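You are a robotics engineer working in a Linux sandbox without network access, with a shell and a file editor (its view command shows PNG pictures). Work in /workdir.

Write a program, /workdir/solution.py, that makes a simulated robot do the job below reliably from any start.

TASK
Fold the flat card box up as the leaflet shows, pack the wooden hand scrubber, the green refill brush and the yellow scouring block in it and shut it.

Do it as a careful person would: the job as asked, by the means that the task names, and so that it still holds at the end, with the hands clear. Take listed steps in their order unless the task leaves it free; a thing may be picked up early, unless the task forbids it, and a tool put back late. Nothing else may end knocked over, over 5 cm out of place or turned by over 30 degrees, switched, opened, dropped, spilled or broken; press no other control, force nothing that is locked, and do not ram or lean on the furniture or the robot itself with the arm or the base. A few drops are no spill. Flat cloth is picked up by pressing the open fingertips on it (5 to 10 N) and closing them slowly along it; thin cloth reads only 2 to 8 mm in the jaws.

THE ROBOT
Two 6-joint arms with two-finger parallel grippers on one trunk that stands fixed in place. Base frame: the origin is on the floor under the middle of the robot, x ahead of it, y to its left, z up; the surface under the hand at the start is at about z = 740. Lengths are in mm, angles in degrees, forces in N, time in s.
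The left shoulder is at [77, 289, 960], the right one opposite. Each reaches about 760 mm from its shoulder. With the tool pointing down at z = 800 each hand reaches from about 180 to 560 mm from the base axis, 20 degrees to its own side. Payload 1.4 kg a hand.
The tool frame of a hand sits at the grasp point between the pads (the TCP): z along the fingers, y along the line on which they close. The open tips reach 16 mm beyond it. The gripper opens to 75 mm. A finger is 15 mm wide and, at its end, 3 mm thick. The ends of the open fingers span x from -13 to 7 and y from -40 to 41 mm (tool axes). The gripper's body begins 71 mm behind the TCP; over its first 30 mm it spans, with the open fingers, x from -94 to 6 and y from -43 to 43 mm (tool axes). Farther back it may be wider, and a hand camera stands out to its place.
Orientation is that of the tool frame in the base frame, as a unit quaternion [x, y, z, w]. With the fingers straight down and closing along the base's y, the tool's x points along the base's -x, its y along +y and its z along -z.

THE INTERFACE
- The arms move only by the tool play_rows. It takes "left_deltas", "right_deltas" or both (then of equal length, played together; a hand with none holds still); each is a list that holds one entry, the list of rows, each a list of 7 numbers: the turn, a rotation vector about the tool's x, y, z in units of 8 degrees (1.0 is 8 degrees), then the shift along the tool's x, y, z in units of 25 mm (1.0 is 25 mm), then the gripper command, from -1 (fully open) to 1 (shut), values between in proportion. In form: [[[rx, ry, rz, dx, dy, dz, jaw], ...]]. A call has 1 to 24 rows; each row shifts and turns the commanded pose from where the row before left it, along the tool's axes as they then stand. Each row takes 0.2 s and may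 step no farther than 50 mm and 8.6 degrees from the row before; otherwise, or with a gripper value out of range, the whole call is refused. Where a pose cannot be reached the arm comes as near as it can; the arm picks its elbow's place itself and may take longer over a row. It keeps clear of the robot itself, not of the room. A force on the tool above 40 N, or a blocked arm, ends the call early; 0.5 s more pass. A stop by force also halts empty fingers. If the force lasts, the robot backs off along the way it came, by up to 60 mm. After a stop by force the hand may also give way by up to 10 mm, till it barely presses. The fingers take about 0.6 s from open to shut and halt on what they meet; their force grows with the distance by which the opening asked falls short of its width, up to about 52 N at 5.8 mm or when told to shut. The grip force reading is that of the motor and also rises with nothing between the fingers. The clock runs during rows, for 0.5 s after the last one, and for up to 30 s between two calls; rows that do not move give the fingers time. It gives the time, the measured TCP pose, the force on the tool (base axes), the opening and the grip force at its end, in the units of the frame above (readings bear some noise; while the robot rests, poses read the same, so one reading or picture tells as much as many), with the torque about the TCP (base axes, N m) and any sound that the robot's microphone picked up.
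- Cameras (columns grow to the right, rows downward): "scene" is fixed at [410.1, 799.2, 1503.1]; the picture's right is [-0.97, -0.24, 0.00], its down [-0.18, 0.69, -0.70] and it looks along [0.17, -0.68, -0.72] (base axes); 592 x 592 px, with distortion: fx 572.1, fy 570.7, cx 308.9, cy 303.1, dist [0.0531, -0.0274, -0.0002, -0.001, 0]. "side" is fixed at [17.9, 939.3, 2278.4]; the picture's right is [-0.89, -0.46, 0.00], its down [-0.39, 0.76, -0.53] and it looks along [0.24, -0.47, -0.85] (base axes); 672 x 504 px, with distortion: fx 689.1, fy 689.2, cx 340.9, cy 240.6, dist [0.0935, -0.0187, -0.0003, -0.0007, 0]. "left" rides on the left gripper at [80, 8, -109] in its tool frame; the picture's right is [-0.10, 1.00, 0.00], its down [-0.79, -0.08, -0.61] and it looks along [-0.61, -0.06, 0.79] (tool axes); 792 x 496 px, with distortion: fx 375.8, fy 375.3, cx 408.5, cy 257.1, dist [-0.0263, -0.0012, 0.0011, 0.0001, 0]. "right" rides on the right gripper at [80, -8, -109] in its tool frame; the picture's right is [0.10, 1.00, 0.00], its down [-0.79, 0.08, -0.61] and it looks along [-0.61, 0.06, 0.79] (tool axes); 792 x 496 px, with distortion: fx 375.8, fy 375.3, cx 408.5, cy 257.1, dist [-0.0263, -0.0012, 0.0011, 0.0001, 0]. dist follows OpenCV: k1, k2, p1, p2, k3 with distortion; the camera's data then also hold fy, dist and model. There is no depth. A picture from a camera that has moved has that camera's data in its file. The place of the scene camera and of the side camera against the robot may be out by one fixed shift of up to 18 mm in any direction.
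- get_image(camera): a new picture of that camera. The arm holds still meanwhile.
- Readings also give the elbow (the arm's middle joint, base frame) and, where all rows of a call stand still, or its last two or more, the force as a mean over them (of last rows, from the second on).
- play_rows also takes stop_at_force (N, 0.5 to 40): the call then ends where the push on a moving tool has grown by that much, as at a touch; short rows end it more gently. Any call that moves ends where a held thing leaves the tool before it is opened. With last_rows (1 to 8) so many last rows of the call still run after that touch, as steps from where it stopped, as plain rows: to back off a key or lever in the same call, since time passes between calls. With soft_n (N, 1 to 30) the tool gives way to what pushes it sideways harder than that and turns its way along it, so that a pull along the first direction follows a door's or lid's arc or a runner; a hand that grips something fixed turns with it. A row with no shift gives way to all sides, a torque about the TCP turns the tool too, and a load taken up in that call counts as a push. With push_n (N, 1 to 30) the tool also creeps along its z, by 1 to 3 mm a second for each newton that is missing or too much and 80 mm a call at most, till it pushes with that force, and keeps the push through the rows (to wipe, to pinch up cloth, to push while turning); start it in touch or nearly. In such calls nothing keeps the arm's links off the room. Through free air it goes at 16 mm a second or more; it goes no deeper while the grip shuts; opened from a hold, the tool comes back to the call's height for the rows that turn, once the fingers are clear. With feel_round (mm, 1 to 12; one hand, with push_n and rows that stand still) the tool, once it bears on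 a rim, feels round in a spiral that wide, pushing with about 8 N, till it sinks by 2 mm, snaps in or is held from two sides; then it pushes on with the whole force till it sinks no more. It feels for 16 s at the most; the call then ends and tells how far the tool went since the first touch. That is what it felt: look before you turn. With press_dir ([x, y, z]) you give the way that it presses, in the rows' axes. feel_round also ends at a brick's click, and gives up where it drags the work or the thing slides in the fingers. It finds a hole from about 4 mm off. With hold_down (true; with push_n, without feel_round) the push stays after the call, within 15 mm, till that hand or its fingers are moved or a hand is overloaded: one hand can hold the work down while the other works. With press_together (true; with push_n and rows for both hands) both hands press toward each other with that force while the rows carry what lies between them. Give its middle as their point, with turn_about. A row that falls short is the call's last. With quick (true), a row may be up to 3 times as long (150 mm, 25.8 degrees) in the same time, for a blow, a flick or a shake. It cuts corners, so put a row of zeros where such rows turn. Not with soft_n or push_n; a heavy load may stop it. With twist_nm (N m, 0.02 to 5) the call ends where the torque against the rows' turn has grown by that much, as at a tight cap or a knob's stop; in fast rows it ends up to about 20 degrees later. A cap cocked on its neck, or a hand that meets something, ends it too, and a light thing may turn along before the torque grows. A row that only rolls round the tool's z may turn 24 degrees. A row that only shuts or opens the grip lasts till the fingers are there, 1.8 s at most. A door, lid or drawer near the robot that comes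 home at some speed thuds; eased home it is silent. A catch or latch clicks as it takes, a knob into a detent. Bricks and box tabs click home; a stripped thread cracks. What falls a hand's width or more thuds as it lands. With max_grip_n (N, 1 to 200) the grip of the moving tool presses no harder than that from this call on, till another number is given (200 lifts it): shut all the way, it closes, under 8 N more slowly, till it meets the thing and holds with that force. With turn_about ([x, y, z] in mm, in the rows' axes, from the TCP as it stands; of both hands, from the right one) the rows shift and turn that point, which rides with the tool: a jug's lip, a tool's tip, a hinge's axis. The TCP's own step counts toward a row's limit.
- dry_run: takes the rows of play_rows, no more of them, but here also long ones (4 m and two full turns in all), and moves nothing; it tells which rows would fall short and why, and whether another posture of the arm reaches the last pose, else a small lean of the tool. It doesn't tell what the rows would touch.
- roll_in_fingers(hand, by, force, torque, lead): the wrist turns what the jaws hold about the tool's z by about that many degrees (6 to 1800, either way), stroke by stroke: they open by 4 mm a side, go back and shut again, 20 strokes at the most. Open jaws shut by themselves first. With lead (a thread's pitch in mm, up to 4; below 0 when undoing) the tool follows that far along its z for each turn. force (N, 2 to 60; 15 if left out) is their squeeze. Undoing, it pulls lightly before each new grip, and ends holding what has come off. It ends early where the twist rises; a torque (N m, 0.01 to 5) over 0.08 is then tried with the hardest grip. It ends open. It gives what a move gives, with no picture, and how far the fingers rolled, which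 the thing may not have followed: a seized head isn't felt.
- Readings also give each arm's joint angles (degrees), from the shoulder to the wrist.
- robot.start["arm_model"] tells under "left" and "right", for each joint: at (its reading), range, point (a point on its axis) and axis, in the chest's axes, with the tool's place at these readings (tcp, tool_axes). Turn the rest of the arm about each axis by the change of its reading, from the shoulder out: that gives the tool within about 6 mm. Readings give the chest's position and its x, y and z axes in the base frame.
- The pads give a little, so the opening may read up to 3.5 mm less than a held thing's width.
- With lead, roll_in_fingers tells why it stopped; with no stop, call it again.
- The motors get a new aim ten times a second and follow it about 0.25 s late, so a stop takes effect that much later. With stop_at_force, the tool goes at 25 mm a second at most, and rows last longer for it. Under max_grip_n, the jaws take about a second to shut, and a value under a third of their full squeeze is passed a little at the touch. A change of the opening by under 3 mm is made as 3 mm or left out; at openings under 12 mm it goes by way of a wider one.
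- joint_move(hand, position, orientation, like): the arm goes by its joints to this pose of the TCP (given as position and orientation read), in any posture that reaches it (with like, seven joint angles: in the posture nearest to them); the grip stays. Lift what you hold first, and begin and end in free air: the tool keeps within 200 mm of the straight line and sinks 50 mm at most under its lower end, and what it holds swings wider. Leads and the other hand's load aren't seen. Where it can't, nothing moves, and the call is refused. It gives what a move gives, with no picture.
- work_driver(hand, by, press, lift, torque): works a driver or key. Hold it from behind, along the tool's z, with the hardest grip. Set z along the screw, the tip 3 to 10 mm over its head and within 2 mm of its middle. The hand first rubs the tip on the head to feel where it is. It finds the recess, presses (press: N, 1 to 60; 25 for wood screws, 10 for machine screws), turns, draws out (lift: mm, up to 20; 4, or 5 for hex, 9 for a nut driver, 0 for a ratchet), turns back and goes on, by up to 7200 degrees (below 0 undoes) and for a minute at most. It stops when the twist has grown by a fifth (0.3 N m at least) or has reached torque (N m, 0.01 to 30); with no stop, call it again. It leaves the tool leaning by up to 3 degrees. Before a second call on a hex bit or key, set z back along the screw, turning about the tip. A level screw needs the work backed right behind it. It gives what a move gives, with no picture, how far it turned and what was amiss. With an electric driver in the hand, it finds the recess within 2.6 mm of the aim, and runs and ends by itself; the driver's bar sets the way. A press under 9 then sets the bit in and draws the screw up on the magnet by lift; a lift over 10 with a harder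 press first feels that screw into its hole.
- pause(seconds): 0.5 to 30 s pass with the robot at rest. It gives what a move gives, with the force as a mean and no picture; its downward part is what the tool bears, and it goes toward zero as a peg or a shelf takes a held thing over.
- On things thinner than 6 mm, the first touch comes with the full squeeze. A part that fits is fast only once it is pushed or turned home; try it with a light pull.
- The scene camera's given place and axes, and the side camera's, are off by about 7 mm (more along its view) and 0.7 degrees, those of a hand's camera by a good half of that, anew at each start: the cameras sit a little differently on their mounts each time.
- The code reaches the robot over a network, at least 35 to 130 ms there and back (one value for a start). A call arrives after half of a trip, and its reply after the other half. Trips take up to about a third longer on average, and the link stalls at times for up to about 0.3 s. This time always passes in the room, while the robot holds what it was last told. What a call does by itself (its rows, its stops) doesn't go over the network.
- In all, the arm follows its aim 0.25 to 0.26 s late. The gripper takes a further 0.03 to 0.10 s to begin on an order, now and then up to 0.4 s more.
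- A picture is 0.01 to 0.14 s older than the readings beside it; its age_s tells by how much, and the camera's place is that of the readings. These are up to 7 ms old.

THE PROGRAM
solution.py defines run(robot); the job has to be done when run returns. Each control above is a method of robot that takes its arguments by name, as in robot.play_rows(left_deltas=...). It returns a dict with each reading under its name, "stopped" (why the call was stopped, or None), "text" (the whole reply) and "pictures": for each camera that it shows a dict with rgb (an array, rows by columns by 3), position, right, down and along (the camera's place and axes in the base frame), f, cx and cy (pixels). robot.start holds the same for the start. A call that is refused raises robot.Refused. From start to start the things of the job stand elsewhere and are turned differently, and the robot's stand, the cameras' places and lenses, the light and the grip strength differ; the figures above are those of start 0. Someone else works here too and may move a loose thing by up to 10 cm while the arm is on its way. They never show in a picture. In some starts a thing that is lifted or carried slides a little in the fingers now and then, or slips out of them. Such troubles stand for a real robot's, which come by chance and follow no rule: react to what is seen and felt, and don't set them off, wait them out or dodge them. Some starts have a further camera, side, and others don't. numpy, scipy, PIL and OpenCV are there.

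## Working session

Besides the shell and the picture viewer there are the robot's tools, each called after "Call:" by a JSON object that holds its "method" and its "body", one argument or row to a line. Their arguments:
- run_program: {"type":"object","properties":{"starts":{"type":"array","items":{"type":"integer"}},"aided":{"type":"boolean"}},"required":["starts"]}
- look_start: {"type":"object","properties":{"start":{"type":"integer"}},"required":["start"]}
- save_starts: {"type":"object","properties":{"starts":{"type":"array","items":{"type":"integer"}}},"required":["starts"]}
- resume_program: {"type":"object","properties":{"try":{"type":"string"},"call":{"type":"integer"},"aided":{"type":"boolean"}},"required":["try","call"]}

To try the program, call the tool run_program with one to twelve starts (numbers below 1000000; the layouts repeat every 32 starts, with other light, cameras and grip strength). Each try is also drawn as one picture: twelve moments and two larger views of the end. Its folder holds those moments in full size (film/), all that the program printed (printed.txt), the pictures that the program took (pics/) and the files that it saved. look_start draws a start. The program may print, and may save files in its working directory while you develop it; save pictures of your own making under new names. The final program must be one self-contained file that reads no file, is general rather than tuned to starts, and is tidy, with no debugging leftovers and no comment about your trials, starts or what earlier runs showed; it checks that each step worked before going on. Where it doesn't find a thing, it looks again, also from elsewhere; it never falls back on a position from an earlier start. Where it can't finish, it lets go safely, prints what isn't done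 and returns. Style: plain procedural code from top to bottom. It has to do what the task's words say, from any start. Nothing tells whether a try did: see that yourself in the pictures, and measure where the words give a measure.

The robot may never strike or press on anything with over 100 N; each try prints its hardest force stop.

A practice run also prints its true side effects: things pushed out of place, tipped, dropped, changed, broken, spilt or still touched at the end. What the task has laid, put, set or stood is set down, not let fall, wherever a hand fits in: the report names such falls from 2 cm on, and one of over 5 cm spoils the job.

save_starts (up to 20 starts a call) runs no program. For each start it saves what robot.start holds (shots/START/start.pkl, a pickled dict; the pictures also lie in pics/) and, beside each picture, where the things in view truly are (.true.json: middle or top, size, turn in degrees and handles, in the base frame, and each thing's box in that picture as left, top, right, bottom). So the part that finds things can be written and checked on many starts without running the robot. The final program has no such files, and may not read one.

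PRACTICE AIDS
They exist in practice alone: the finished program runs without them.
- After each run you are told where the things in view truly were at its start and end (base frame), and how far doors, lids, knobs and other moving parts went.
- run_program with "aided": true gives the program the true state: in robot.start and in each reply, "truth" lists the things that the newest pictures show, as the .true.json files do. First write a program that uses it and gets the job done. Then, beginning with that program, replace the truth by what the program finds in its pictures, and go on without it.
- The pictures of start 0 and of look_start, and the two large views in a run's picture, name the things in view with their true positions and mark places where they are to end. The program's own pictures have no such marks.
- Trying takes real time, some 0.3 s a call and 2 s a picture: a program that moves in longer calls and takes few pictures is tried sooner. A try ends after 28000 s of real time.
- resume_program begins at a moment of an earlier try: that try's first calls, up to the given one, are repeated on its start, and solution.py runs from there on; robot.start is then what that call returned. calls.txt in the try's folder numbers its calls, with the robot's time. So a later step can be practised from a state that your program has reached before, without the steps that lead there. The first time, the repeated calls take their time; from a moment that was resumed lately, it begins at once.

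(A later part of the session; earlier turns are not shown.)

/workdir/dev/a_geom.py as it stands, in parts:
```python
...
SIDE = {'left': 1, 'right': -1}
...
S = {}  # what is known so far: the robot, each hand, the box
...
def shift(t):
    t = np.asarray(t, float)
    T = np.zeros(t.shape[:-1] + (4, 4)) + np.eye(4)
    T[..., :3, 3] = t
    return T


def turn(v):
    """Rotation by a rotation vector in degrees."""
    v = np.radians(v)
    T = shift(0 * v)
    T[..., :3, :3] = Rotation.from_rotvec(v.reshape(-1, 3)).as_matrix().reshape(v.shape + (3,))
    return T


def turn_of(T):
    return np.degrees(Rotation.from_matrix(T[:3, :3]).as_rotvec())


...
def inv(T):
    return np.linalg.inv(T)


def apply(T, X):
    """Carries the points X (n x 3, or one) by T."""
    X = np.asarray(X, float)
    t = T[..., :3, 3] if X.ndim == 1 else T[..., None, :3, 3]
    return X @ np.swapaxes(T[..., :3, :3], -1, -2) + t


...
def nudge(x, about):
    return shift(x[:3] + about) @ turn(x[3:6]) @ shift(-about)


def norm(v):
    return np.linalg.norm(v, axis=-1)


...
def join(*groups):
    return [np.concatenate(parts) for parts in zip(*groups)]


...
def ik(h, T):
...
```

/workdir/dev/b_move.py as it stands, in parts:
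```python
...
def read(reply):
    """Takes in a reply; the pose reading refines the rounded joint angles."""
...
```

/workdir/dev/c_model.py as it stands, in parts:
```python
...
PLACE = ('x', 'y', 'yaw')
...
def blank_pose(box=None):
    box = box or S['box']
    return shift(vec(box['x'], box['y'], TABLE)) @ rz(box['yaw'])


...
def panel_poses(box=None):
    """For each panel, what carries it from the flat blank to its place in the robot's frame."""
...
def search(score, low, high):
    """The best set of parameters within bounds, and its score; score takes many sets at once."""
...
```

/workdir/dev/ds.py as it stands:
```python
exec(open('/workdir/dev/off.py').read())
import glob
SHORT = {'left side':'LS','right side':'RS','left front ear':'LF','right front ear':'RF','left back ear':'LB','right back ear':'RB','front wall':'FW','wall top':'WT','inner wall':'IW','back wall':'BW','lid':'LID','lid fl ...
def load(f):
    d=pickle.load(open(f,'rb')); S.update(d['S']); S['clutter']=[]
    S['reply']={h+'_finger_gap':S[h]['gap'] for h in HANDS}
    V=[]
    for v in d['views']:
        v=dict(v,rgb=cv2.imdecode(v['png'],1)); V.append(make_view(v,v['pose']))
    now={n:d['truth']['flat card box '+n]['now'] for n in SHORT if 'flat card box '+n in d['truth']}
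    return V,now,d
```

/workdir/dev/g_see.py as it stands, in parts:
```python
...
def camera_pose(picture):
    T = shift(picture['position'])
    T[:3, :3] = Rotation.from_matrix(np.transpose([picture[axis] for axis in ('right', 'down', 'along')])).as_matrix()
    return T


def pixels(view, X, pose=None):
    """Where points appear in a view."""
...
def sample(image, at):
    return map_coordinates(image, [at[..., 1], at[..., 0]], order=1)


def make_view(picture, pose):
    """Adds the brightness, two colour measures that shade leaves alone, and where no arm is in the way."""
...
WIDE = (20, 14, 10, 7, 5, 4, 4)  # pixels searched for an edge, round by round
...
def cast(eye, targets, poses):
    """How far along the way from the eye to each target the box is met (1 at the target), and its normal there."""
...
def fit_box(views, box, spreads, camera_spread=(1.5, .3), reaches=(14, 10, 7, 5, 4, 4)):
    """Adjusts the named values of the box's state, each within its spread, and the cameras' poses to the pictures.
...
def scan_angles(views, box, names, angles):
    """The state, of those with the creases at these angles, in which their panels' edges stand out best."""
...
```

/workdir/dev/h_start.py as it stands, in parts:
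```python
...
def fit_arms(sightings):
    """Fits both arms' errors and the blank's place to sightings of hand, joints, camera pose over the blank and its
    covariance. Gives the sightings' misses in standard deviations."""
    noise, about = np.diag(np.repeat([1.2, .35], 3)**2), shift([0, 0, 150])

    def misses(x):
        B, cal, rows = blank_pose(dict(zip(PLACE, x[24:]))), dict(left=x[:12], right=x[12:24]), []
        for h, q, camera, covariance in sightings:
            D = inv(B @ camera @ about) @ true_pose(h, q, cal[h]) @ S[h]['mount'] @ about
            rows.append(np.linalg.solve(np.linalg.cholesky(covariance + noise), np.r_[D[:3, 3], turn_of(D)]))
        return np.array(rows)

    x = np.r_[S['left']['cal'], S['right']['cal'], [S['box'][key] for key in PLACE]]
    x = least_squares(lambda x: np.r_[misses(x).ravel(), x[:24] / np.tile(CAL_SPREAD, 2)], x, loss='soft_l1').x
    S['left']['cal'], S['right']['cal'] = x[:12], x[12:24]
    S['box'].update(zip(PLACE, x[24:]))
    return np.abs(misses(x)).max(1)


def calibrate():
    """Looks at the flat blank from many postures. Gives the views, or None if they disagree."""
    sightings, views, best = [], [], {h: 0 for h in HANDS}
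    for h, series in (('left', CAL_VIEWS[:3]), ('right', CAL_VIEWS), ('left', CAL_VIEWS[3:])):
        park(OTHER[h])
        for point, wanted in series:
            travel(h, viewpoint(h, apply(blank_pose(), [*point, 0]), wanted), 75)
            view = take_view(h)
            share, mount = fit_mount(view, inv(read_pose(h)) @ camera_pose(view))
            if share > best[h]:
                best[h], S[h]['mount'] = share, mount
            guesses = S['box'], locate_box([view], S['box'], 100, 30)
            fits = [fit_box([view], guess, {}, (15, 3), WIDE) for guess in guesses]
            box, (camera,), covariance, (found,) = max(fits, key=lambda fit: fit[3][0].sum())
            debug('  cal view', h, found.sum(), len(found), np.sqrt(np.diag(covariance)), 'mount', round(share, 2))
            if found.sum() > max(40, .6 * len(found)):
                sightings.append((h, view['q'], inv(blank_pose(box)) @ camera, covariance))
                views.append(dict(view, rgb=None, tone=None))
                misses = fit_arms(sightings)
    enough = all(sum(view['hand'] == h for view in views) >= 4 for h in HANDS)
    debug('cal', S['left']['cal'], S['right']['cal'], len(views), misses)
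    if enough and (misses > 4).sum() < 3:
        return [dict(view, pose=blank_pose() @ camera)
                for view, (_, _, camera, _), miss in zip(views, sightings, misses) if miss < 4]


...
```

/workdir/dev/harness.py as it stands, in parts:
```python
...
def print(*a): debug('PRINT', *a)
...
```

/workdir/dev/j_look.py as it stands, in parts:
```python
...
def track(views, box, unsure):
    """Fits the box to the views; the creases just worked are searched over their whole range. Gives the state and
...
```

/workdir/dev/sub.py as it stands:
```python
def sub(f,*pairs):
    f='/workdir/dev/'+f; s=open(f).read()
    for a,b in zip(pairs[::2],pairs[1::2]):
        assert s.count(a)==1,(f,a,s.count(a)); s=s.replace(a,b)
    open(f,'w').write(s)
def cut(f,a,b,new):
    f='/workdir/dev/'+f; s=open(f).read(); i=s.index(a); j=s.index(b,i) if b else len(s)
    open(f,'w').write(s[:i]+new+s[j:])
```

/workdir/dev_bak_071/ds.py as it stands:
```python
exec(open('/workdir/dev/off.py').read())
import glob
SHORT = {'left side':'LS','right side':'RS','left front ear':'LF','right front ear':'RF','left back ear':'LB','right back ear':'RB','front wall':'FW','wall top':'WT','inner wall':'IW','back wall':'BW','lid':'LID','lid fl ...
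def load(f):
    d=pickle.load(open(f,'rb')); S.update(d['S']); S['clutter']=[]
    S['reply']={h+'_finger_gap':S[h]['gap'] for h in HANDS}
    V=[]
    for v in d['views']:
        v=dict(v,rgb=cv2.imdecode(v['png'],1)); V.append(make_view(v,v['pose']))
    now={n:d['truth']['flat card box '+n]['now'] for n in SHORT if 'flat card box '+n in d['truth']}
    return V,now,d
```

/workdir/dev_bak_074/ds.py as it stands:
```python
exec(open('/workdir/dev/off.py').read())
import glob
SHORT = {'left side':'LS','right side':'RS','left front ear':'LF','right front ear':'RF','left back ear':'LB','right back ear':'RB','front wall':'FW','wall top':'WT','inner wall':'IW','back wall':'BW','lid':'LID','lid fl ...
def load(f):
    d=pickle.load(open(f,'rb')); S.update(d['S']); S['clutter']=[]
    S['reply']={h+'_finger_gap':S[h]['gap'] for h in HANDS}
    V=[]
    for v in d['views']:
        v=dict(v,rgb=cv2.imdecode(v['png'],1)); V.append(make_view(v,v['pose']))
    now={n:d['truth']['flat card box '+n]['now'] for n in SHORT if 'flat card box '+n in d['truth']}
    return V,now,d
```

```bash
cd /workdir; cat dev/g_see.py; ls runs/074_start414/pics | head -20
```

```text
# ---------------------------------------------------------------- pictures

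def camera_pose(picture):
    T = shift(picture['position'])
    T[:3, :3] = Rotation.from_matrix(np.transpose([picture[axis] for axis in ('right', 'down', 'along')])).as_matrix()
    return T


def pixels(view, X, pose=None):
    """Where points appear in a view."""
    X = apply(inv(view['pose'] if pose is None else pose), X)
    x, y = np.moveaxis(np.clip(X[..., :2] / np.maximum(X[..., 2:], 1), -2, 2), -1, 0)
    k1, k2, p1, p2, k3 = view.get('dist', [0] * 5)
    r2 = np.minimum(x * x + y * y, 2)
    gain = 1 + r2 * (k1 + r2 * (k2 + r2 * k3))
    return vec(view['f'] * (x * gain + 2 * p1 * x * y + p2 * (r2 + 2 * x * x)) + view['cx'],
               view.get('fy', view['f']) * (y * gain + 2 * p2 * x * y + p1 * (r2 + 2 * y * y)) + view['cy'])


def sample(image, at):
    return map_coordinates(image, [at[..., 1], at[..., 0]], order=1)


def make_view(picture, pose):
    """Adds the brightness, two colour measures that shade leaves alone, and where no arm is in the way."""
    red, green, blue = np.moveaxis(np.log(cv2.GaussianBlur(picture['rgb'].astype(np.float32), (0, 0), .9) + 8), -1, 0)
    view = dict(picture, pose=pose, light=green.copy(), warm=red - green, tone=green - .45 * red - .55 * blue)
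    view['open'] = np.pad(np.ones(np.array(red.shape) - 6, np.float32), 3)
    for h in HANDS:
        middles, radii = arm_balls(h, S[h]['q'], opening(h))
        for X, at, r in zip(apply(inv(pose), middles), pixels(view, middles), radii):
            if X[2] > r + 30 and norm(X[:2]) < 1.6 * X[2]:
                cv2.circle(view['open'], at.astype(int).tolist(), int(view['f'] * (r + 6) / X[2]) + 2, 0, -1)
    return view


def take_picture(camera):
    reply = S['robot'].get_image(camera=camera)
    listen(reply)
    return reply['pictures'][camera]


def take_view(h):
    picture = take_picture(h)
    return dict(make_view(picture, true_pose(h) @ S[h]['mount']), hand=h, q=S[h]['q'])


def peak(strength, offsets):
    """For each row, the place and the height of its highest hump."""
    top = strength.max(1)
    weights = np.maximum(strength - .6 * top[:, None], 0) * (np.abs(offsets - offsets[strength.argmax(1), None]) < 3)
    return weights @ offsets / (weights.sum(1) + 1e-9), top


def robust_step(J, miss, scale, sigma, prior, spread):
    """The step that best takes out these misses and the priors' misses, heedless of outliers, with its covariance."""
    step = np.zeros(len(prior))
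    for widen in (3, 2, 1.4, 1, 1, 1):
        weights = 1 / (1 + ((miss - J @ step) / (scale * widen))**2)**2 / sigma**2
        covariance = inv(J.T @ (J * weights[:, None]) + np.diag(spread**-2.))
        step = covariance @ (J.T @ (weights * miss) + prior / spread**2)
    return step, covariance


# ---------------------------------------------------------------- finding the box in pictures

WIDE = (20, 14, 10, 7, 5, 4, 4)  # pixels searched for an edge, round by round


def panel_model(name):
    """The planes that bound a panel, and points with their directions along its rim."""
    corners = np.c_[PANELS[name][3], np.zeros(len(PANELS[name][3]))]
    planes, points, ways = [(0, 0, 1, -CARD), (0, 0, -1, 0)], [], []
    for a, b in zip(corners, np.roll(corners, -1, 0)):
        way = (b - a) / norm(b - a)
        planes.append((way[1], -way[0], 0, way[0] * a[1] - way[1] * a[0]))
        for X in a + np.arange(4, norm(b - a) - 3, 7)[:, None] * way:
            on_tab = X[1] < -187 and 33 < abs(X[0]) < 74
            if not on_tab:
                points.append(X)
                ways.append(way)
    return np.array(planes, float), np.array(points), np.array(ways)


MODELS = {name: panel_model(name) for name in PANELS}


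def cast(eye, targets, poses):
    """How far along the way from the eye to each target the box is met (1 at the target), and its normal there."""
    depth, normals = np.full(len(targets), np.inf), np.zeros((len(targets), 3))
    for name, T in poses.items():
        planes = MODELS[name][0] @ inv(T)
        rate = (targets - eye) @ planes[:, :3].T + 1e-9
        t = -(planes[:, :3] @ eye + planes[:, 3]) / rate
        enter = np.where(rate < 0, t, 0)
        near = enter.max(1)
        met = (near < np.where(rate > 0, t, np.inf).min(1)) & (near < depth)
        depth[met], normals[met] = near[met], planes[enter[met].argmax(1), :3]
    return depth, normals


def box_edges(view, box, names=PANELS):
    """Points of the box's edges that a view should show: their panel, place on the blank, place in the room, the way
    across the edge (outward on the silhouette), and whether they are on the silhouette."""
    poses, eye = panel_poses(box), view['pose'][:3, 3]
    rims = [(name, z) for name in names for z in (0, CARD / 2, CARD)]
    panel = np.concatenate([[list(PANELS).index(name)] * len(MODELS[name][1]) for name, _ in rims])
    flat = np.vstack([MODELS[name][1] + z * UP for name, z in rims])
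    X = np.vstack([apply(poses[name], MODELS[name][1] + z * UP) for name, z in rims])
    across = np.cross(X - eye, np.vstack([MODELS[name][2] @ poses[name][:3, :3].T for name, _ in rims]))
    steep = norm(across) / norm(X - eye) > .25
    across /= norm(across)[:, None]
    shown = steep & (sample(view['open'], pixels(view, X)) > .99)
    panel, flat, X, across = panel[shown], flat[shown], X[shown], across[shown]
    depth, normals = cast(eye, (X + np.multiply.outer([-4, -.4, .4, 4], across)).reshape(-1, 3), poses)
    met, normals = np.isfinite(depth).reshape(4, -1), normals.reshape(4, -1, 3)
    behind = (np.minimum(depth, 9).reshape(4, -1) - 1) * norm(X - eye)
    middle = flat[:, 2] == CARD / 2
    on_table = eye[0] + (X[:, 0] - eye[0]) * (eye[2] - TABLE) / np.maximum(eye[2] - X[:, 2], 1) > S['edge'] + 5
    outer = ~middle & on_table & (met[0] == met[1]) & (met[2] == met[3]) & (met[1] != met[2])
    inner = middle & met.all(0) & (np.abs(behind[1:3].min(0)) < 5) & ((normals[0] * normals[3]).sum(1) < .8)
    across[met[3]] *= -1
    return [part[outer | inner] for part in (panel, flat, X, across, outer)]


def edge_profiles(view, X, across, outer, reach):
    """The edges' pixels and normals, offsets along these, and how strong an edge there is at each (1 is plain)."""
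    at = pixels(view, X)
    normal = pixels(view, X + across) - at
    normal /= norm(normal)[:, None]
    offsets = np.arange(-reach - 2, reach + 2.1, .5)
    along = np.multiply.outer([-2, 0, 2], normal[:, None, ::-1] * [1, -1])
    grid = at[:, None] + offsets[:, None] * normal[:, None] + along
    tone, light, free = (sample(view[key], grid).mean(0) for key in ('tone', 'light', 'open'))
    strength = np.where(outer[:, None], (tone[:, :-8] - tone[:, 8:]) / .06, np.abs(light[:, :-8] - light[:, 8:]) / .2)
    return at, normal, offsets[4:-4], strength * (np.minimum(free[:, :-8], free[:, 8:]) > .99)


def fit_box(views, box, spreads, camera_spread=(1.5, .3), reaches=(14, 10, 7, 5, 4, 4)):
    """Adjusts the named values of the box's state, each within its spread, and the cameras' poses to the pictures.
    Gives the state, the cameras' poses, the covariance and, for each view, which silhouette points were found."""
    keys, prior = list(spreads), np.array([box[key] for key in spreads], float)
    n, about = len(keys), np.array([0, 0, 150.])
    spread = np.r_[list(spreads.values()), np.tile(np.repeat(camera_spread, 3), len(views))]
    x = np.zeros(len(spread))
    for reach in reaches:
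        varied = {**box, **dict(zip(keys, (prior + x[:n] + np.eye(n + 1, n, -1) * .1).T))}
        poses = np.stack([np.broadcast_to(T, (n + 1, 4, 4)) for T in panel_poses(varied).values()], 1)
        rows, found = [], []
        for i, view in enumerate(views):
            own = slice(n + 6 * i, n + 6 * i + 6)
            cameras = [view['pose'] @ nudge(x[own] + step, about) for step in np.eye(7, 6, -1) * .1]
            view = dict(view, pose=cameras[0])
            panel, flat, X, across, outer = box_edges(view, {**box, **dict(zip(keys, prior + x[:n]))})
            at, normal, offsets, strength = edge_profiles(view, X, across, outer, reach)
            miss, top = peak(strength * (1 - .3 * (offsets / reach)**2), offsets)
            J = np.zeros((len(X), len(x)))
            moved = np.einsum('knij,nj->kni', poses[1:, panel, :3], np.c_[flat, np.ones(len(X))])
            J[:, :n] = ((pixels(view, moved) - at) * normal).sum(-1).T * 10
            J[:, own] = ((pixels(view, X, np.array(cameras[1:])) - at) * normal).sum(-1).T * 10
            rows.append((J[top > .5], miss[top > .5], np.where(outer, 1, 2.5)[top > .5]))
            found.append(((top > .5) & (np.abs(miss) < 2))[outer])
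        J, miss, loose = join(*rows)
        step, covariance = robust_step(J, miss, max(reach / 3, 1.5) * np.sqrt(loose), 1.5 * loose, -x, spread)
        x += step
    cameras = [view['pose'] @ nudge(x[n + 6 * i:n + 6 * i + 6], about) for i, view in enumerate(views)]
    return {**box, **dict(zip(keys, prior + x[:n]))}, cameras, covariance, found


def with_angles(box, names, angles):
    """The state with these creases at one angle, or at one each."""
    return {**box, **dict(zip(names, np.broadcast_to(angles, len(names))))}


def scan_angles(views, box, names, angles):
    """The state, of those with the creases at these angles, in which their panels' edges stand out best."""
    moving = [name for name, (parent, *_) in PANELS.items() if name in names or parent in names or 'tip' in names]
    scores = np.zeros(len(angles))
    for i, angle in enumerate(angles):
        for view in views:
            _, _, X, across, outer = box_edges(view, with_angles(box, names, angle), moving)
            scores[i] += (np.minimum(edge_profiles(view, X, across, outer, 3)[3].max(1, initial=0), 1.2) - .45).sum()
    return with_angles(box, names, angles[scores.argmax()])


def locate_box(views, box, shifts, turns):
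    """The state, of those shifted and turned by so much, whose silhouette parts card from table best."""
    probes = []
    for view in views:
        eye, poses = view['pose'][:3, 3], panel_poses(box)
        X = apply(blank_pose(box), np.mgrid[-210:211:15, -250:381:15, 3:4].reshape(3, -1).T)
        met = np.isfinite(cast(eye, X, poses)[0]).reshape(29, -1).astype(np.uint8)
        band = cv2.morphologyEx(met, cv2.MORPH_GRADIENT, np.ones((5, 5))).ravel() > 0
        probes.append((apply(inv(blank_pose(box)), X[band]), met.ravel()[band] * 2. - 1))

    def score(P):
        total = 0
        for view, (X, sign) in zip(views, probes):
            at = pixels(view, apply(blank_pose(dict(zip(PLACE, P.T))), X))
            tone, free = sample(view['tone'], at), sample(view['open'], at) * (sample(view['light'], at) > 3.7)
            level = (tone * free).sum(1, keepdims=True) / (free.sum(1, keepdims=True) + 1)
            total = total + (np.clip(tone - level, -.04, .04) * free) @ sign
        return total

    steps = np.arange(-shifts, shifts + 1, 25)
    grid = vec(*np.meshgrid(steps, steps, np.arange(-turns, turns + 1, 10))).reshape(-1, 3)
    grid += [box[key] for key in PLACE]
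    scores = np.concatenate([score(part) for part in np.array_split(grid, len(grid) // 500 + 1)])
    likeliest = grid[np.argsort(-scores)[:3]]
    best, _ = max((search(score, P - [25, 25, 10], P + [25, 25, 10]) for P in likeliest), key=second)
    return {**box, 'x': best[0], 'y': best[1], 'yaw': wrap(best[2])}
000_left.json
000_left.png
000_right.json
000_right.png
000_scene.json
000_scene.png
000_side.json
000_side.png
004_left.json
004_left.png
007_left.json
007_left.png
011_left.json
011_left.png
017_right.json
017_right.png
020_right.json
020_right.png
024_right.json
024_right.png
```

```bash
cd /workdir/runs/074_start414/pics; ls *_right.png | tr '\n' ' '; python3 - <<'E'
import cv2,glob,numpy as np
fs=sorted(glob.glob('*_right.png'))[1:6]+['004_left.png']
im=[cv2.imread(f) for f in fs]
cv2.imwrite('/tmp/a.png',np.vstack([np.hstack(im[i:i+2]) for i in (0,2,4)]))
E
```

```text
000_right.png 017_right.png 020_right.png 024_right.png 027_right.png 030_right.png 033_right.png 036_right.png 058_right.png 074_right.png 078_right.png 082_right.png 084_right.png 087_right.png 089_right.png 092_right.png 111_right.png 125_right.png 128_right.png 131_right.png 133_right.png 136_right.png 138_right.png 140_right.png 158_right.png 
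```

View /tmp/a.png

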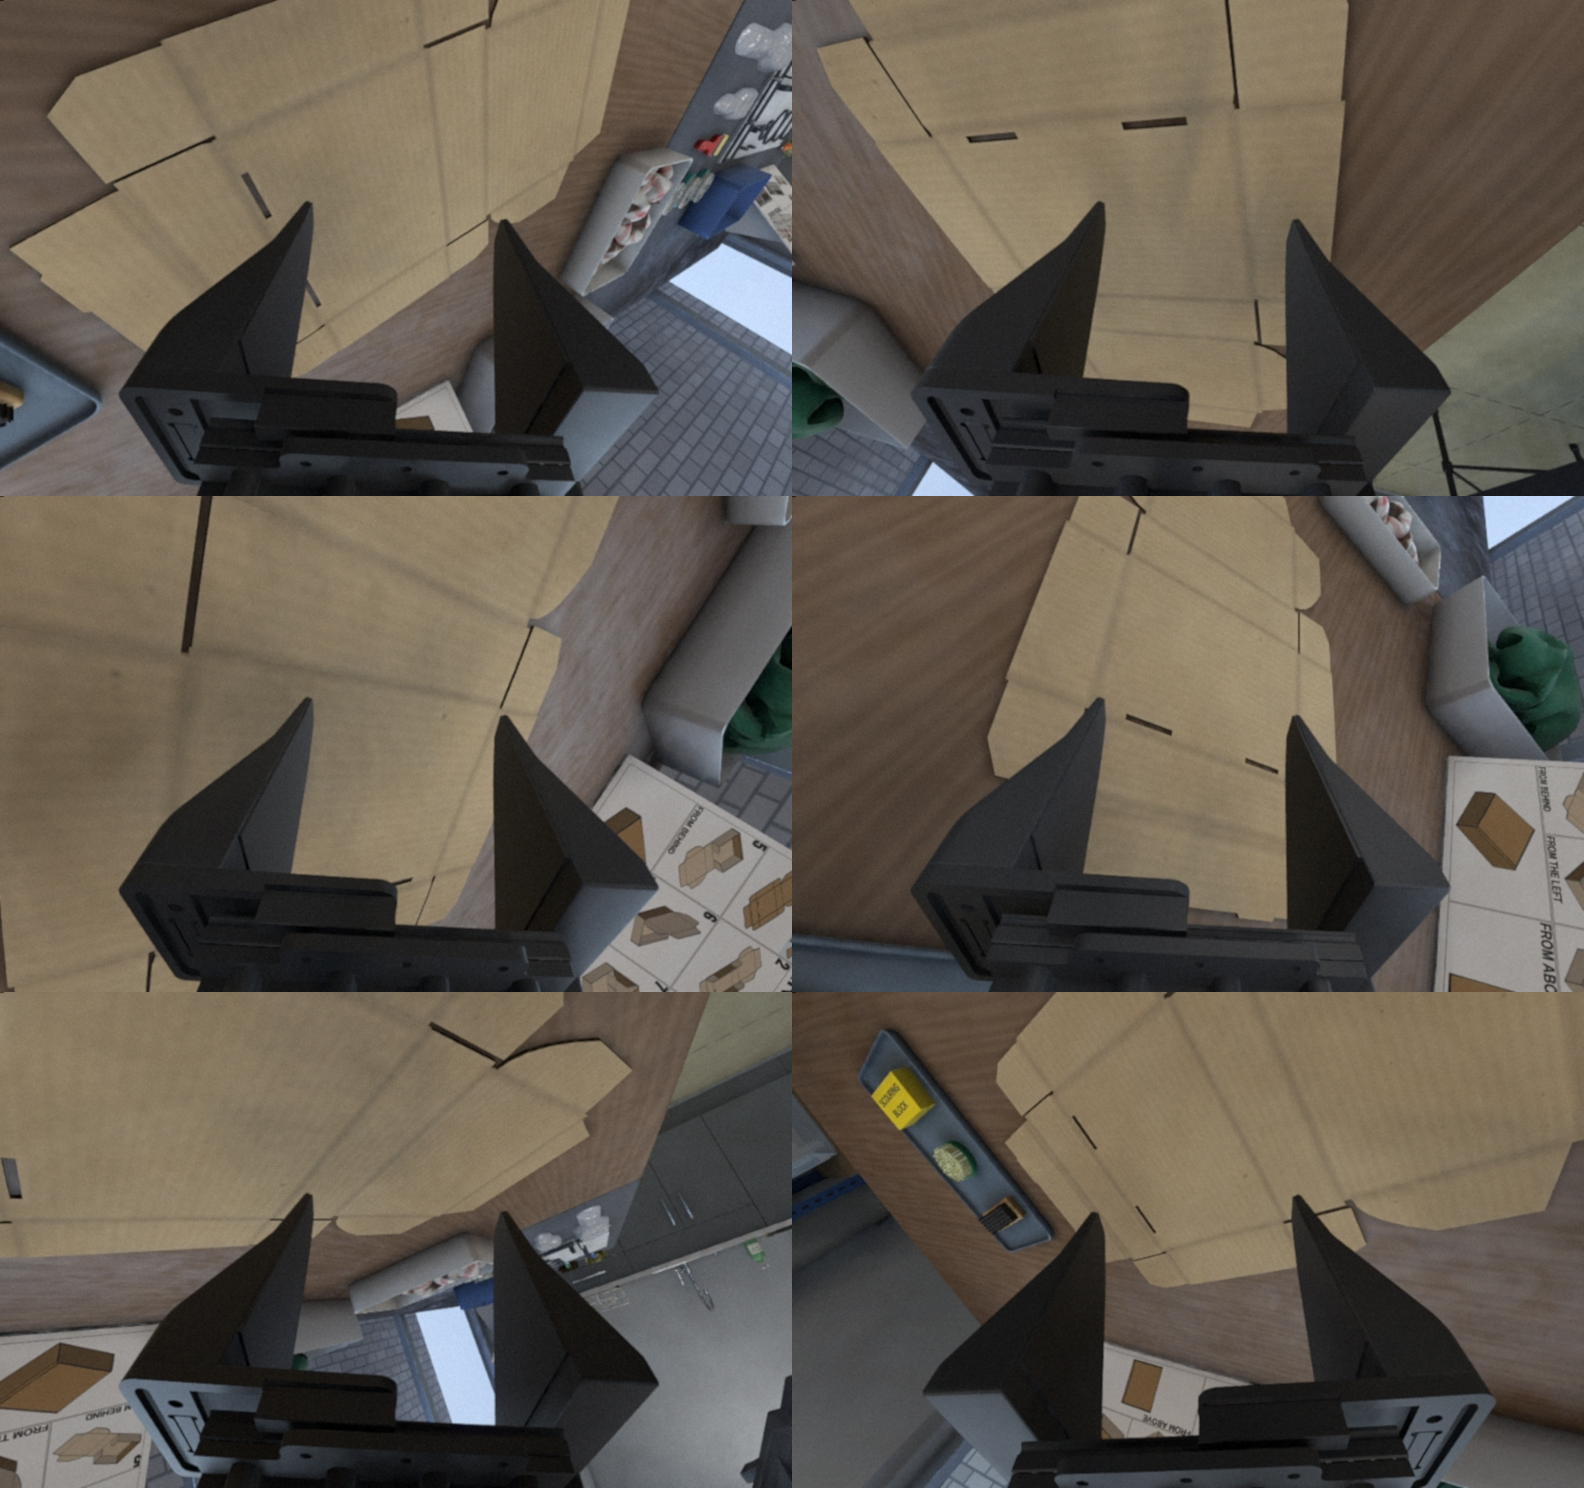

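```bash
cd /workdir/dev; sed -n 1,175p a_geom.py; cat ../runs/074_start414/pics/017_right.json
```

```text
import cv2
import numpy as np
from scipy.ndimage import binary_closing, binary_fill_holes, binary_opening, distance_transform_edt, map_coordinates
from scipy.optimize import least_squares
from scipy.spatial.distance import cdist
from scipy.spatial.transform import Rotation

HANDS = ('left', 'right')
SIDE = {'left': 1, 'right': -1}
OTHER = {'left': 'right', 'right': 'left'}
TABLE = 740.
S = {}  # what is known so far: the robot, each hand, the box


class Setback(Exception):
    """A step did not work."""


# ---------------------------------------------------------------- poses (4 x 4, any batch shape)

def vec(*parts):
    return np.stack(np.broadcast_arrays(*[np.asarray(p, float) for p in parts]), -1)


def shift(t):
    t = np.asarray(t, float)
    T = np.zeros(t.shape[:-1] + (4, 4)) + np.eye(4)
    T[..., :3, 3] = t
    return T


def turn(v):
    """Rotation by a rotation vector in degrees."""
    v = np.radians(v)
    T = shift(0 * v)
    T[..., :3, :3] = Rotation.from_rotvec(v.reshape(-1, 3)).as_matrix().reshape(v.shape + (3,))
    return T


def turn_of(T):
    return np.degrees(Rotation.from_matrix(T[:3, :3]).as_rotvec())


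def axis_turn(i, j, angle):
    a = np.radians(angle)
    T = np.zeros(np.shape(a) + (4, 4)) + np.eye(4)
    T[..., i, i] = T[..., j, j] = np.cos(a)
    T[..., j, i] = np.sin(a)
    T[..., i, j] = -np.sin(a)
    return T


def rx(angle):
    return axis_turn(1, 2, angle)


def ry(angle):
    return axis_turn(2, 0, angle)


def rz(angle):
    return axis_turn(0, 1, angle)


def inv(T):
    return np.linalg.inv(T)


def apply(T, X):
    """Carries the points X (n x 3, or one) by T."""
    X = np.asarray(X, float)
    t = T[..., :3, 3] if X.ndim == 1 else T[..., None, :3, 3]
    return X @ np.swapaxes(T[..., :3, :3], -1, -2) + t


def between(A, B, t):
    t = np.asarray(t, float)[..., None]
    return shift(t * (B - A)[:3, 3]) @ A @ turn(t * turn_of(inv(A) @ B))


def nudge(x, about):
    return shift(x[:3] + about) @ turn(x[3:6]) @ shift(-about)


def norm(v):
    return np.linalg.norm(v, axis=-1)


def cosd(a):
    return np.cos(np.radians(a))


def sind(a):
    return np.sin(np.radians(a))


def atand(y, x):
    return np.degrees(np.arctan2(y, x))


def wrap(a):
    return (a + 180) % 360 - 180


def first(items):
    return items[0]


def second(items):
    return items[1]


def join(*groups):
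    return [np.concatenate(parts) for parts in zip(*groups)]


def leaning(P):
    """Tool orientations from rows of (lean toward x, lean toward y, roll): where the wrist goes."""
    return turn(vec(-P[..., 1], P[..., 0], 0)) @ rz(P[..., 2]) @ DOWN


def backed(T, distance):
    return T @ shift([0, 0, -distance])


DOWN = ry(180)


# ---------------------------------------------------------------- the arm

LIMITS = np.array([[-148, 173], [-88, 118], [25, 175], [-88, 88], [2, 178], [-118, 118]], float)
UPPER, FORE, WRIST, TOOL = 264., np.array([245., 0, 60]), 74., np.array([44., 0, 166.25])
FRICTION = np.array([.42, 1.3, .9, .85, .85, .65])  # degrees of lag at which a joint starts to move
STIFFNESS = np.radians([80, 80, 80, 10, 10, 10]) * 1000  # N mm a degree
FLEX = .1  # share of a load's deflection that the links add to the motors'
TIP = np.array([1.3, 0, 15.5])  # between the fingertips, tool frame


def shoulder(h):
    return np.array([60., 300 * SIDE[h], 960])


def links(h, q):
    """Frames of the six joints and of the TCP."""
    s, q = SIDE[h], np.moveaxis(np.asarray(q, float), -1, 0)
    F = [shift(shoulder(h)) @ rz(-s * q[0])]
    F.append(F[-1] @ shift([20, 0, 0]) @ ry(q[1]))
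    F.append(F[-1] @ shift([0, 0, UPPER]) @ ry(q[2] - 90))
    F.append(F[-1] @ shift(FORE) @ ry(q[3] - 90))
    F.append(F[-1] @ shift([0, 0, -WRIST]) @ rx(s * (q[4] - 90)))
    F.append(F[-1] @ rz(s * q[5]))
    return F + [F[-1] @ DOWN @ shift(TOOL)]


def fk(h, q):
    return links(h, q)[6]


def jacobian(h, q, point):
    """Shift (mm) and turn of a point of the tool for each radian of each joint."""
    F, s = links(h, q), SIDE[h]
    axes = [f[..., :3, i] * k for f, i, k in zip(F, (2, 1, 1, 1, 0, 2), (-s, 1, 1, 1, s, s))]
    shifts = [np.cross(axis, apply(F[6], point) - f[..., :3, 3]) for f, axis in zip(F, axes)]
    return np.concatenate([np.stack(shifts, -1), np.stack(axes, -1)], -2)


def ik(h, T):
    s, w = SIDE[h], apply(T, -TOOL) - shoulder(h)
    heading = atand(w[..., 1], w[..., 0])
    L = rz(-heading) @ T
    roll = np.degrees(np.arcsin(np.clip(L[..., 1, 2], -1, 1)))
    pitch = atand(-L[..., 0, 2], -L[..., 2, 2])
    out = norm(w[..., :2]) - 20 + WRIST * sind(pitch)
    up = w[..., 2] + WRIST * cosd(pitch)
    d, fore = np.hypot(out, up), norm(FORE)
{"position": [389.4, 9.6, 962.2], "right": [-0.2549, 0.7561, 0.6029], "down": [0.757, -0.2319, 0.6109], "along": [0.6017, 0.612, -0.5132], "f": 375.8, "cx": 408.5, "cy": 257.1, "fy": 375.3, "dist": [-0.0263, -0.0012, 0.0011, 0.0001, 0], "model": "radial", "age_s": 0.053}
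```

```bash
cd /workdir/dev; sed -n 175,215p a_geom.py; cat > ed.py <<'E'
from sub import *
cut('g_see.py','def locate_box(views','    steps = np.arange(-shifts','''def probes(view, box):
    """Points of the blank's frame on either side of the box's silhouette, with 1 for card and -1 for table."""
    X = apply(blank_pose(box), np.mgrid[-210:211:15, -250:381:15, 3:4].reshape(3, -1).T)
    met = np.isfinite(cast(view['pose'][:3, 3], X, panel_poses(box))[0]).reshape(29, -1).astype(np.uint8)
    band = cv2.morphologyEx(met, cv2.MORPH_GRADIENT, np.ones((5, 5))).ravel() > 0
    return apply(inv(blank_pose(box)), X[band]), met.ravel()[band] * 2. - 1


def parting(view, at, sign):
    """How well the probes part card from table, for each set of their pixels."""
    tone, free = sample(view['tone'], at), sample(view['open'], at) * (sample(view['light'], at) > 3.7)
    level = (tone * free).sum(1, keepdims=True) / (free.sum(1, keepdims=True) + 1)
    return (np.clip(tone - level, -.04, .04) * free) @ sign


def aimed(view, box):
    """The view with its camera turned so that the box's silhouette parts card from table best."""
    X, sign = probes(view, box)
    X = apply(blank_pose(box), X)
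    best, _ = search(lambda P: parting(view, pixels(view, X, view['pose'] @ turn(P)), sign), [-11] * 3, [11] * 3)
    return dict(view, pose=view['pose'] @ turn(best))


def locate_box(views, box, shifts, turns):
    """The state, of those shifted and turned by so much, whose silhouette parts card from table best."""
    probed = [(view, *probes(view, box)) for view in views]

    def score(P):
        places = blank_pose(dict(zip(PLACE, P.T)))
        return sum(parting(view, pixels(view, apply(places, X)), sign) for view, X, sign in probed)

''')
sub('h_start.py',
"""            guesses = S['box'], locate_box([view], S['box'], 100, 30)
            fits = [fit_box([view], guess, {}, (15, 3), WIDE) for guess in guesses]
""",
"""            guesses = [(view, S['box']), (view, locate_box([view], S['box'], 100, 30)),
                       (aimed(view, S['box']), S['box'])]
            fits = [fit_box([seen], guess, {}, (15, 3), WIDE) for seen, guess in guesses]
""",
"""    S['left']['cal'], S['right']['cal'] = x[:12], x[12:24]
""",
"""    for h, *_ in sightings:
        S[h]['cal'] = x[:12] if h == 'left' else x[12:24]
""")
E
python3 ed.py; cat > /tmp/e5.py <<'E'
exec(open('/workdir/dev/ds.py').read())
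import json
rng=np.random.default_rng(1)
extra=float(sys.argv[1]); tot=np.zeros(5)
for r in sys.argv[2:]:
    r='/workdir/runs/'+r
    if '414' in r: box=dict(S['box'],x=536,y=151,yaw=21)
    else: box=pickle.load(open(r+'/ck_0.pkl','rb'))['box']
    S['box']=box; out=[]
    for h in ['right']:
        j0=json.load(open('/workdir/start0/pics/000_%s.json'%h))
        s=SIDE[h]; M=shift([80,8*s,-109]); M[:3,:3]=Rotation.from_matrix(np.transpose([[-.1*s,1,0],[-.79,-.08*s,-.61],[-.61,-.06*s,.79]])).as_matrix()
        for f in sorted(glob.glob(r+'/pics/*_%s.json'%h),key=lambda f:int(f.split('/')[-1].split('_')[0]))[1:8]:
            p=json.load(open(f)); p['rgb']=cv2.imread(f[:-4]+'png')[...,::-1]
            C=camera_pose(p); S[h]['q']=ik(h,C@inv(M)); S['reply'][h+'_finger_gap']=75
            e=rng.normal(0,1,3); e*=extra/norm(e)
            view=make_view(p,C); view['pose']=C@nudge(np.r_[0,0,0,e],inv(M)[:3,:3]@([-44,0,-166]-M[:3,3]))
            t=time.time(); a=aimed(view,box); t=time.time()-t
            F=[fit_box([v],g,{},(15,3),WIDE) for v,g in [(view,box),(view,locate_box([view],box,100,30)),(a,box)]]
            ok=[f[3][0].sum()>max(40,.6*len(f[3][0])) for f in F]
            tot+=[*ok,ok[0] or ok[1],1]
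            out.append('%s %s'%('/'.join('%.0f'%(100*f[3][0].mean()) for f in F),turn_of(inv(view['pose'])@F[2][1][0]).round().astype(int)))
    print(r[-12:],'; '.join(out),'%.2fs'%t)
print(tot)
E
python3 /tmp/e5.py 0 074_start414 074_start387 074_start401 074_start409; python3 /tmp/e5.py 5 074_start414 074_start387 074_start401 074_start409 074_start391 074_start405
```

```text
    d, fore = np.hypot(out, up), norm(FORE)
    q2 = atand(out, up) - np.degrees(np.arccos(np.clip((UPPER**2 + d * d - fore**2) / (2 * UPPER * d), -1, 1)))
    elbow = np.degrees(np.arccos(np.clip((UPPER**2 + fore**2 - d * d) / (2 * UPPER * fore), -1, 1)))
    q3 = 180 + atand(FORE[2], FORE[0]) - elbow - np.maximum(d - UPPER - fore, 0)
    M = rx(-roll) @ ry(-pitch) @ L @ DOWN
    return vec(-s * heading, q2, q3, pitch + 180 - q2 - q3, 90 + s * roll, s * atand(M[..., 1, 0], M[..., 0, 0]))


def margin(q):
    return np.minimum(q - LIMITS[:, 0], LIMITS[:, 1] - q).min(-1)


def true_pose(h, q=None, cal=None):
    """Where the TCP really is. cal holds the joints' offsets and the shifts of shoulder and tool."""
    cal = S[h]['cal'] if cal is None else cal
    q = S[h]['q'] - FLEX * S[h]['load'] if q is None else q
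    return shift(cal[6:9]) @ fk(h, q + cal[:6]) @ shift(cal[9:])


def joints(h, T):
    cal = S[h]['cal']
    return ik(h, shift(-cal[6:9]) @ T @ shift(-cal[9:])) - cal[:6]

074_start414 75/36/83 [ 3 -7  3]; 19/13/72 [4 1 5]; 95/29/21 [ 5 -4 -7]; 35/21/70 [ 0 -7  5]; 6/18/95 [ 5 -4  4]; 95/40/93 [ 0 -7 -1]; 28/26/97 [ 5 -3  2] 0.05s
074_start387 89/89/89 [0 0 1]; 74/76/74 [-1 -1  2]; 97/93/97 [1 0 1]; 80/81/80 [1 0 1]; 91/91/91 [0 0 1]; 84/86/84 [1 0 2]; 80/80/80 [0 0 2] 0.05s
074_start401 96/97/96 [ 1 -1  1]; 82/70/83 [-1  3  3]; 93/93/93 [ 1 -1 -1]; 94/94/94 [ 2 -1  2]; 97/55/97 [1 0 2]; 93/86/93 [ 1 -2 -1]; 92/33/92 [2 1 2] 0.06s
074_start409 92/93/92 [ 0 -2  1]; 88/66/90 [1 1 3]; 91/89/91 [ 0 -2  0]; 93/90/90 [ 0 -2  2]; 93/56/93 [ 2 -2  2]; 95/88/95 [ 1 -1  0]; 97/43/97 [2 0 1] 0.05s
[23. 17. 27. 23. 28.]
074_start414 0/19/83 [  1 -11   2]; 48/39/72 [ 7 -2  3]; 10/37/93 [  2 -10  -3]; 24/12/70 [-2 -7  0]; 3/33/95 [ 9 -3  7]; 49/78/93 [-4 -7  2]; 6/39/97 [10 -1  2] 0.05s
074_start387 89/25/89 [ 1 -4 -2]; 20/35/75 [3 2 2]; 13/89/97 [ 6 -2 -1]; 81/81/80 [-4  2  1]; 25/40/91 [-5 -2  0]; 49/87/92 [2 3 1]; 81/81/80 [-1  4  4] 0.05s
074_start401 96/96/96 [2 4 2]; 1/44/82 [-1  3  8]; 21/33/93 [-1 -5 -2]; 94/95/94 [ 5 -4  4]; 97/97/97 [-2  3 -1]; 93/93/93 [1 3 0]; 42/26/92 [1 0 7] 0.05s
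074_start409 92/86/92 [ 5 -3  3]; 88/65/87 [ 0 -1  7]; 75/43/91 [-1 -7  1]; 13/22/90 [ 4 -6  1]; 93/79/93 [0 0 6]; 93/75/93 [ 2  1 -4]; 95/47/97 [1 4 4] 0.05s
074_start391 88/87/89 [-5 -3  2]; 53/35/71 [ 0 -5 -4]; 93/93/93 [-5  0  1]; 95/94/95 [ 0 -1  3]; 88/90/87 [ 0 -1  4]; 92/92/92 [-3  3 -2]; 90/90/90 [-1 -3 -5] 0.05s
074_start405 77/80/77 [-2  2  2]; 45/46/46 [-3  0  0]; 67/67/67 [-4 -4 -6]; 60/60/60 [-1 -1  4]; 55/57/57 [-3  1 -4]; 78/80/78 [-4  1  3]; 36/34/61 [-1 -4  0] 0.05s
[23. 23. 38. 26. 42.]
```

```bash
cd /workdir/dev; cat draw.py; cat > /tmp/e6.py <<'E'
exec(open('/workdir/dev/ds.py').read())
V,now,d=load('/workdir/runs/074_start387/v058.pkl')
K=['back wall','lid','lid flap']
print([S['box'][k] for k in K],[now.get(k) for k in K],[u[0] for u in S['unsure']])
for un in (S['unsure'],[]):
    b,s=track(V,S['box'],un); print([round(b[k]) for k in K],s)
box=fit_box(V,S['box'],dict(x=12,y=12,yaw=5),reaches=(20,14,10,7))[0]; print([box[k]-S['box'][k] for k in PLACE])
for names,angles in S['unsure']:
    box=scan_angles(V,box,names,angles); print([round(box[k]) for k in K])
cv2.imwrite('/tmp/a.png',np.hstack([v['rgb'][...,::-1] for v in V]))
E
python3 /tmp/e6.py
```

```text
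def overlay(view,box,pose=None):
    v=dict(view,pose=view['pose'] if pose is None else pose)
    im=(255*(v['rgb'][...,::-1]/255.)**.75).astype(np.uint8); im[v['open']<.5]//=2; im=np.ascontiguousarray(im)
    _,_,X,ac,outer=box_edges(v,box)
    for p,o in zip(pixels(v,X),outer): cv2.circle(im,(int(p[0]*8),int(p[1]*8)),10,(0,0,255) if o else (255,255,0),-1,cv2.LINE_AA,3)
    return im
def sheet(ims,cols=3,w=600,path='/tmp/a.png'):
    ims=[cv2.resize(i,(w,int(i.shape[0]*w/i.shape[1])),interpolation=cv2.INTER_AREA) for i in ims]
    h=max(i.shape[0] for i in ims); W=np.zeros((h*((len(ims)+cols-1)//cols),w*min(cols,len(ims)),3),np.uint8)
    for k,im in enumerate(ims): W[k//cols*h:k//cols*h+im.shape[0],k%cols*w:k%cols*w+w]=im
    cv2.imwrite(path,W)
[39, 30, 45] [40.4, 23.5, 45.2] [['back wall'], ['lid'], ['lid flap']]
[8, 80, 47] 0.6776315789473685
[37, 27, 44] 0.9238845144356955
[np.float64(0.22150102060356858), np.float64(12.945658341058817), np.float64(0.8442660264185866)]
[12, 30, 45]
[12, 76, 45]
[12, 76, 48]
```

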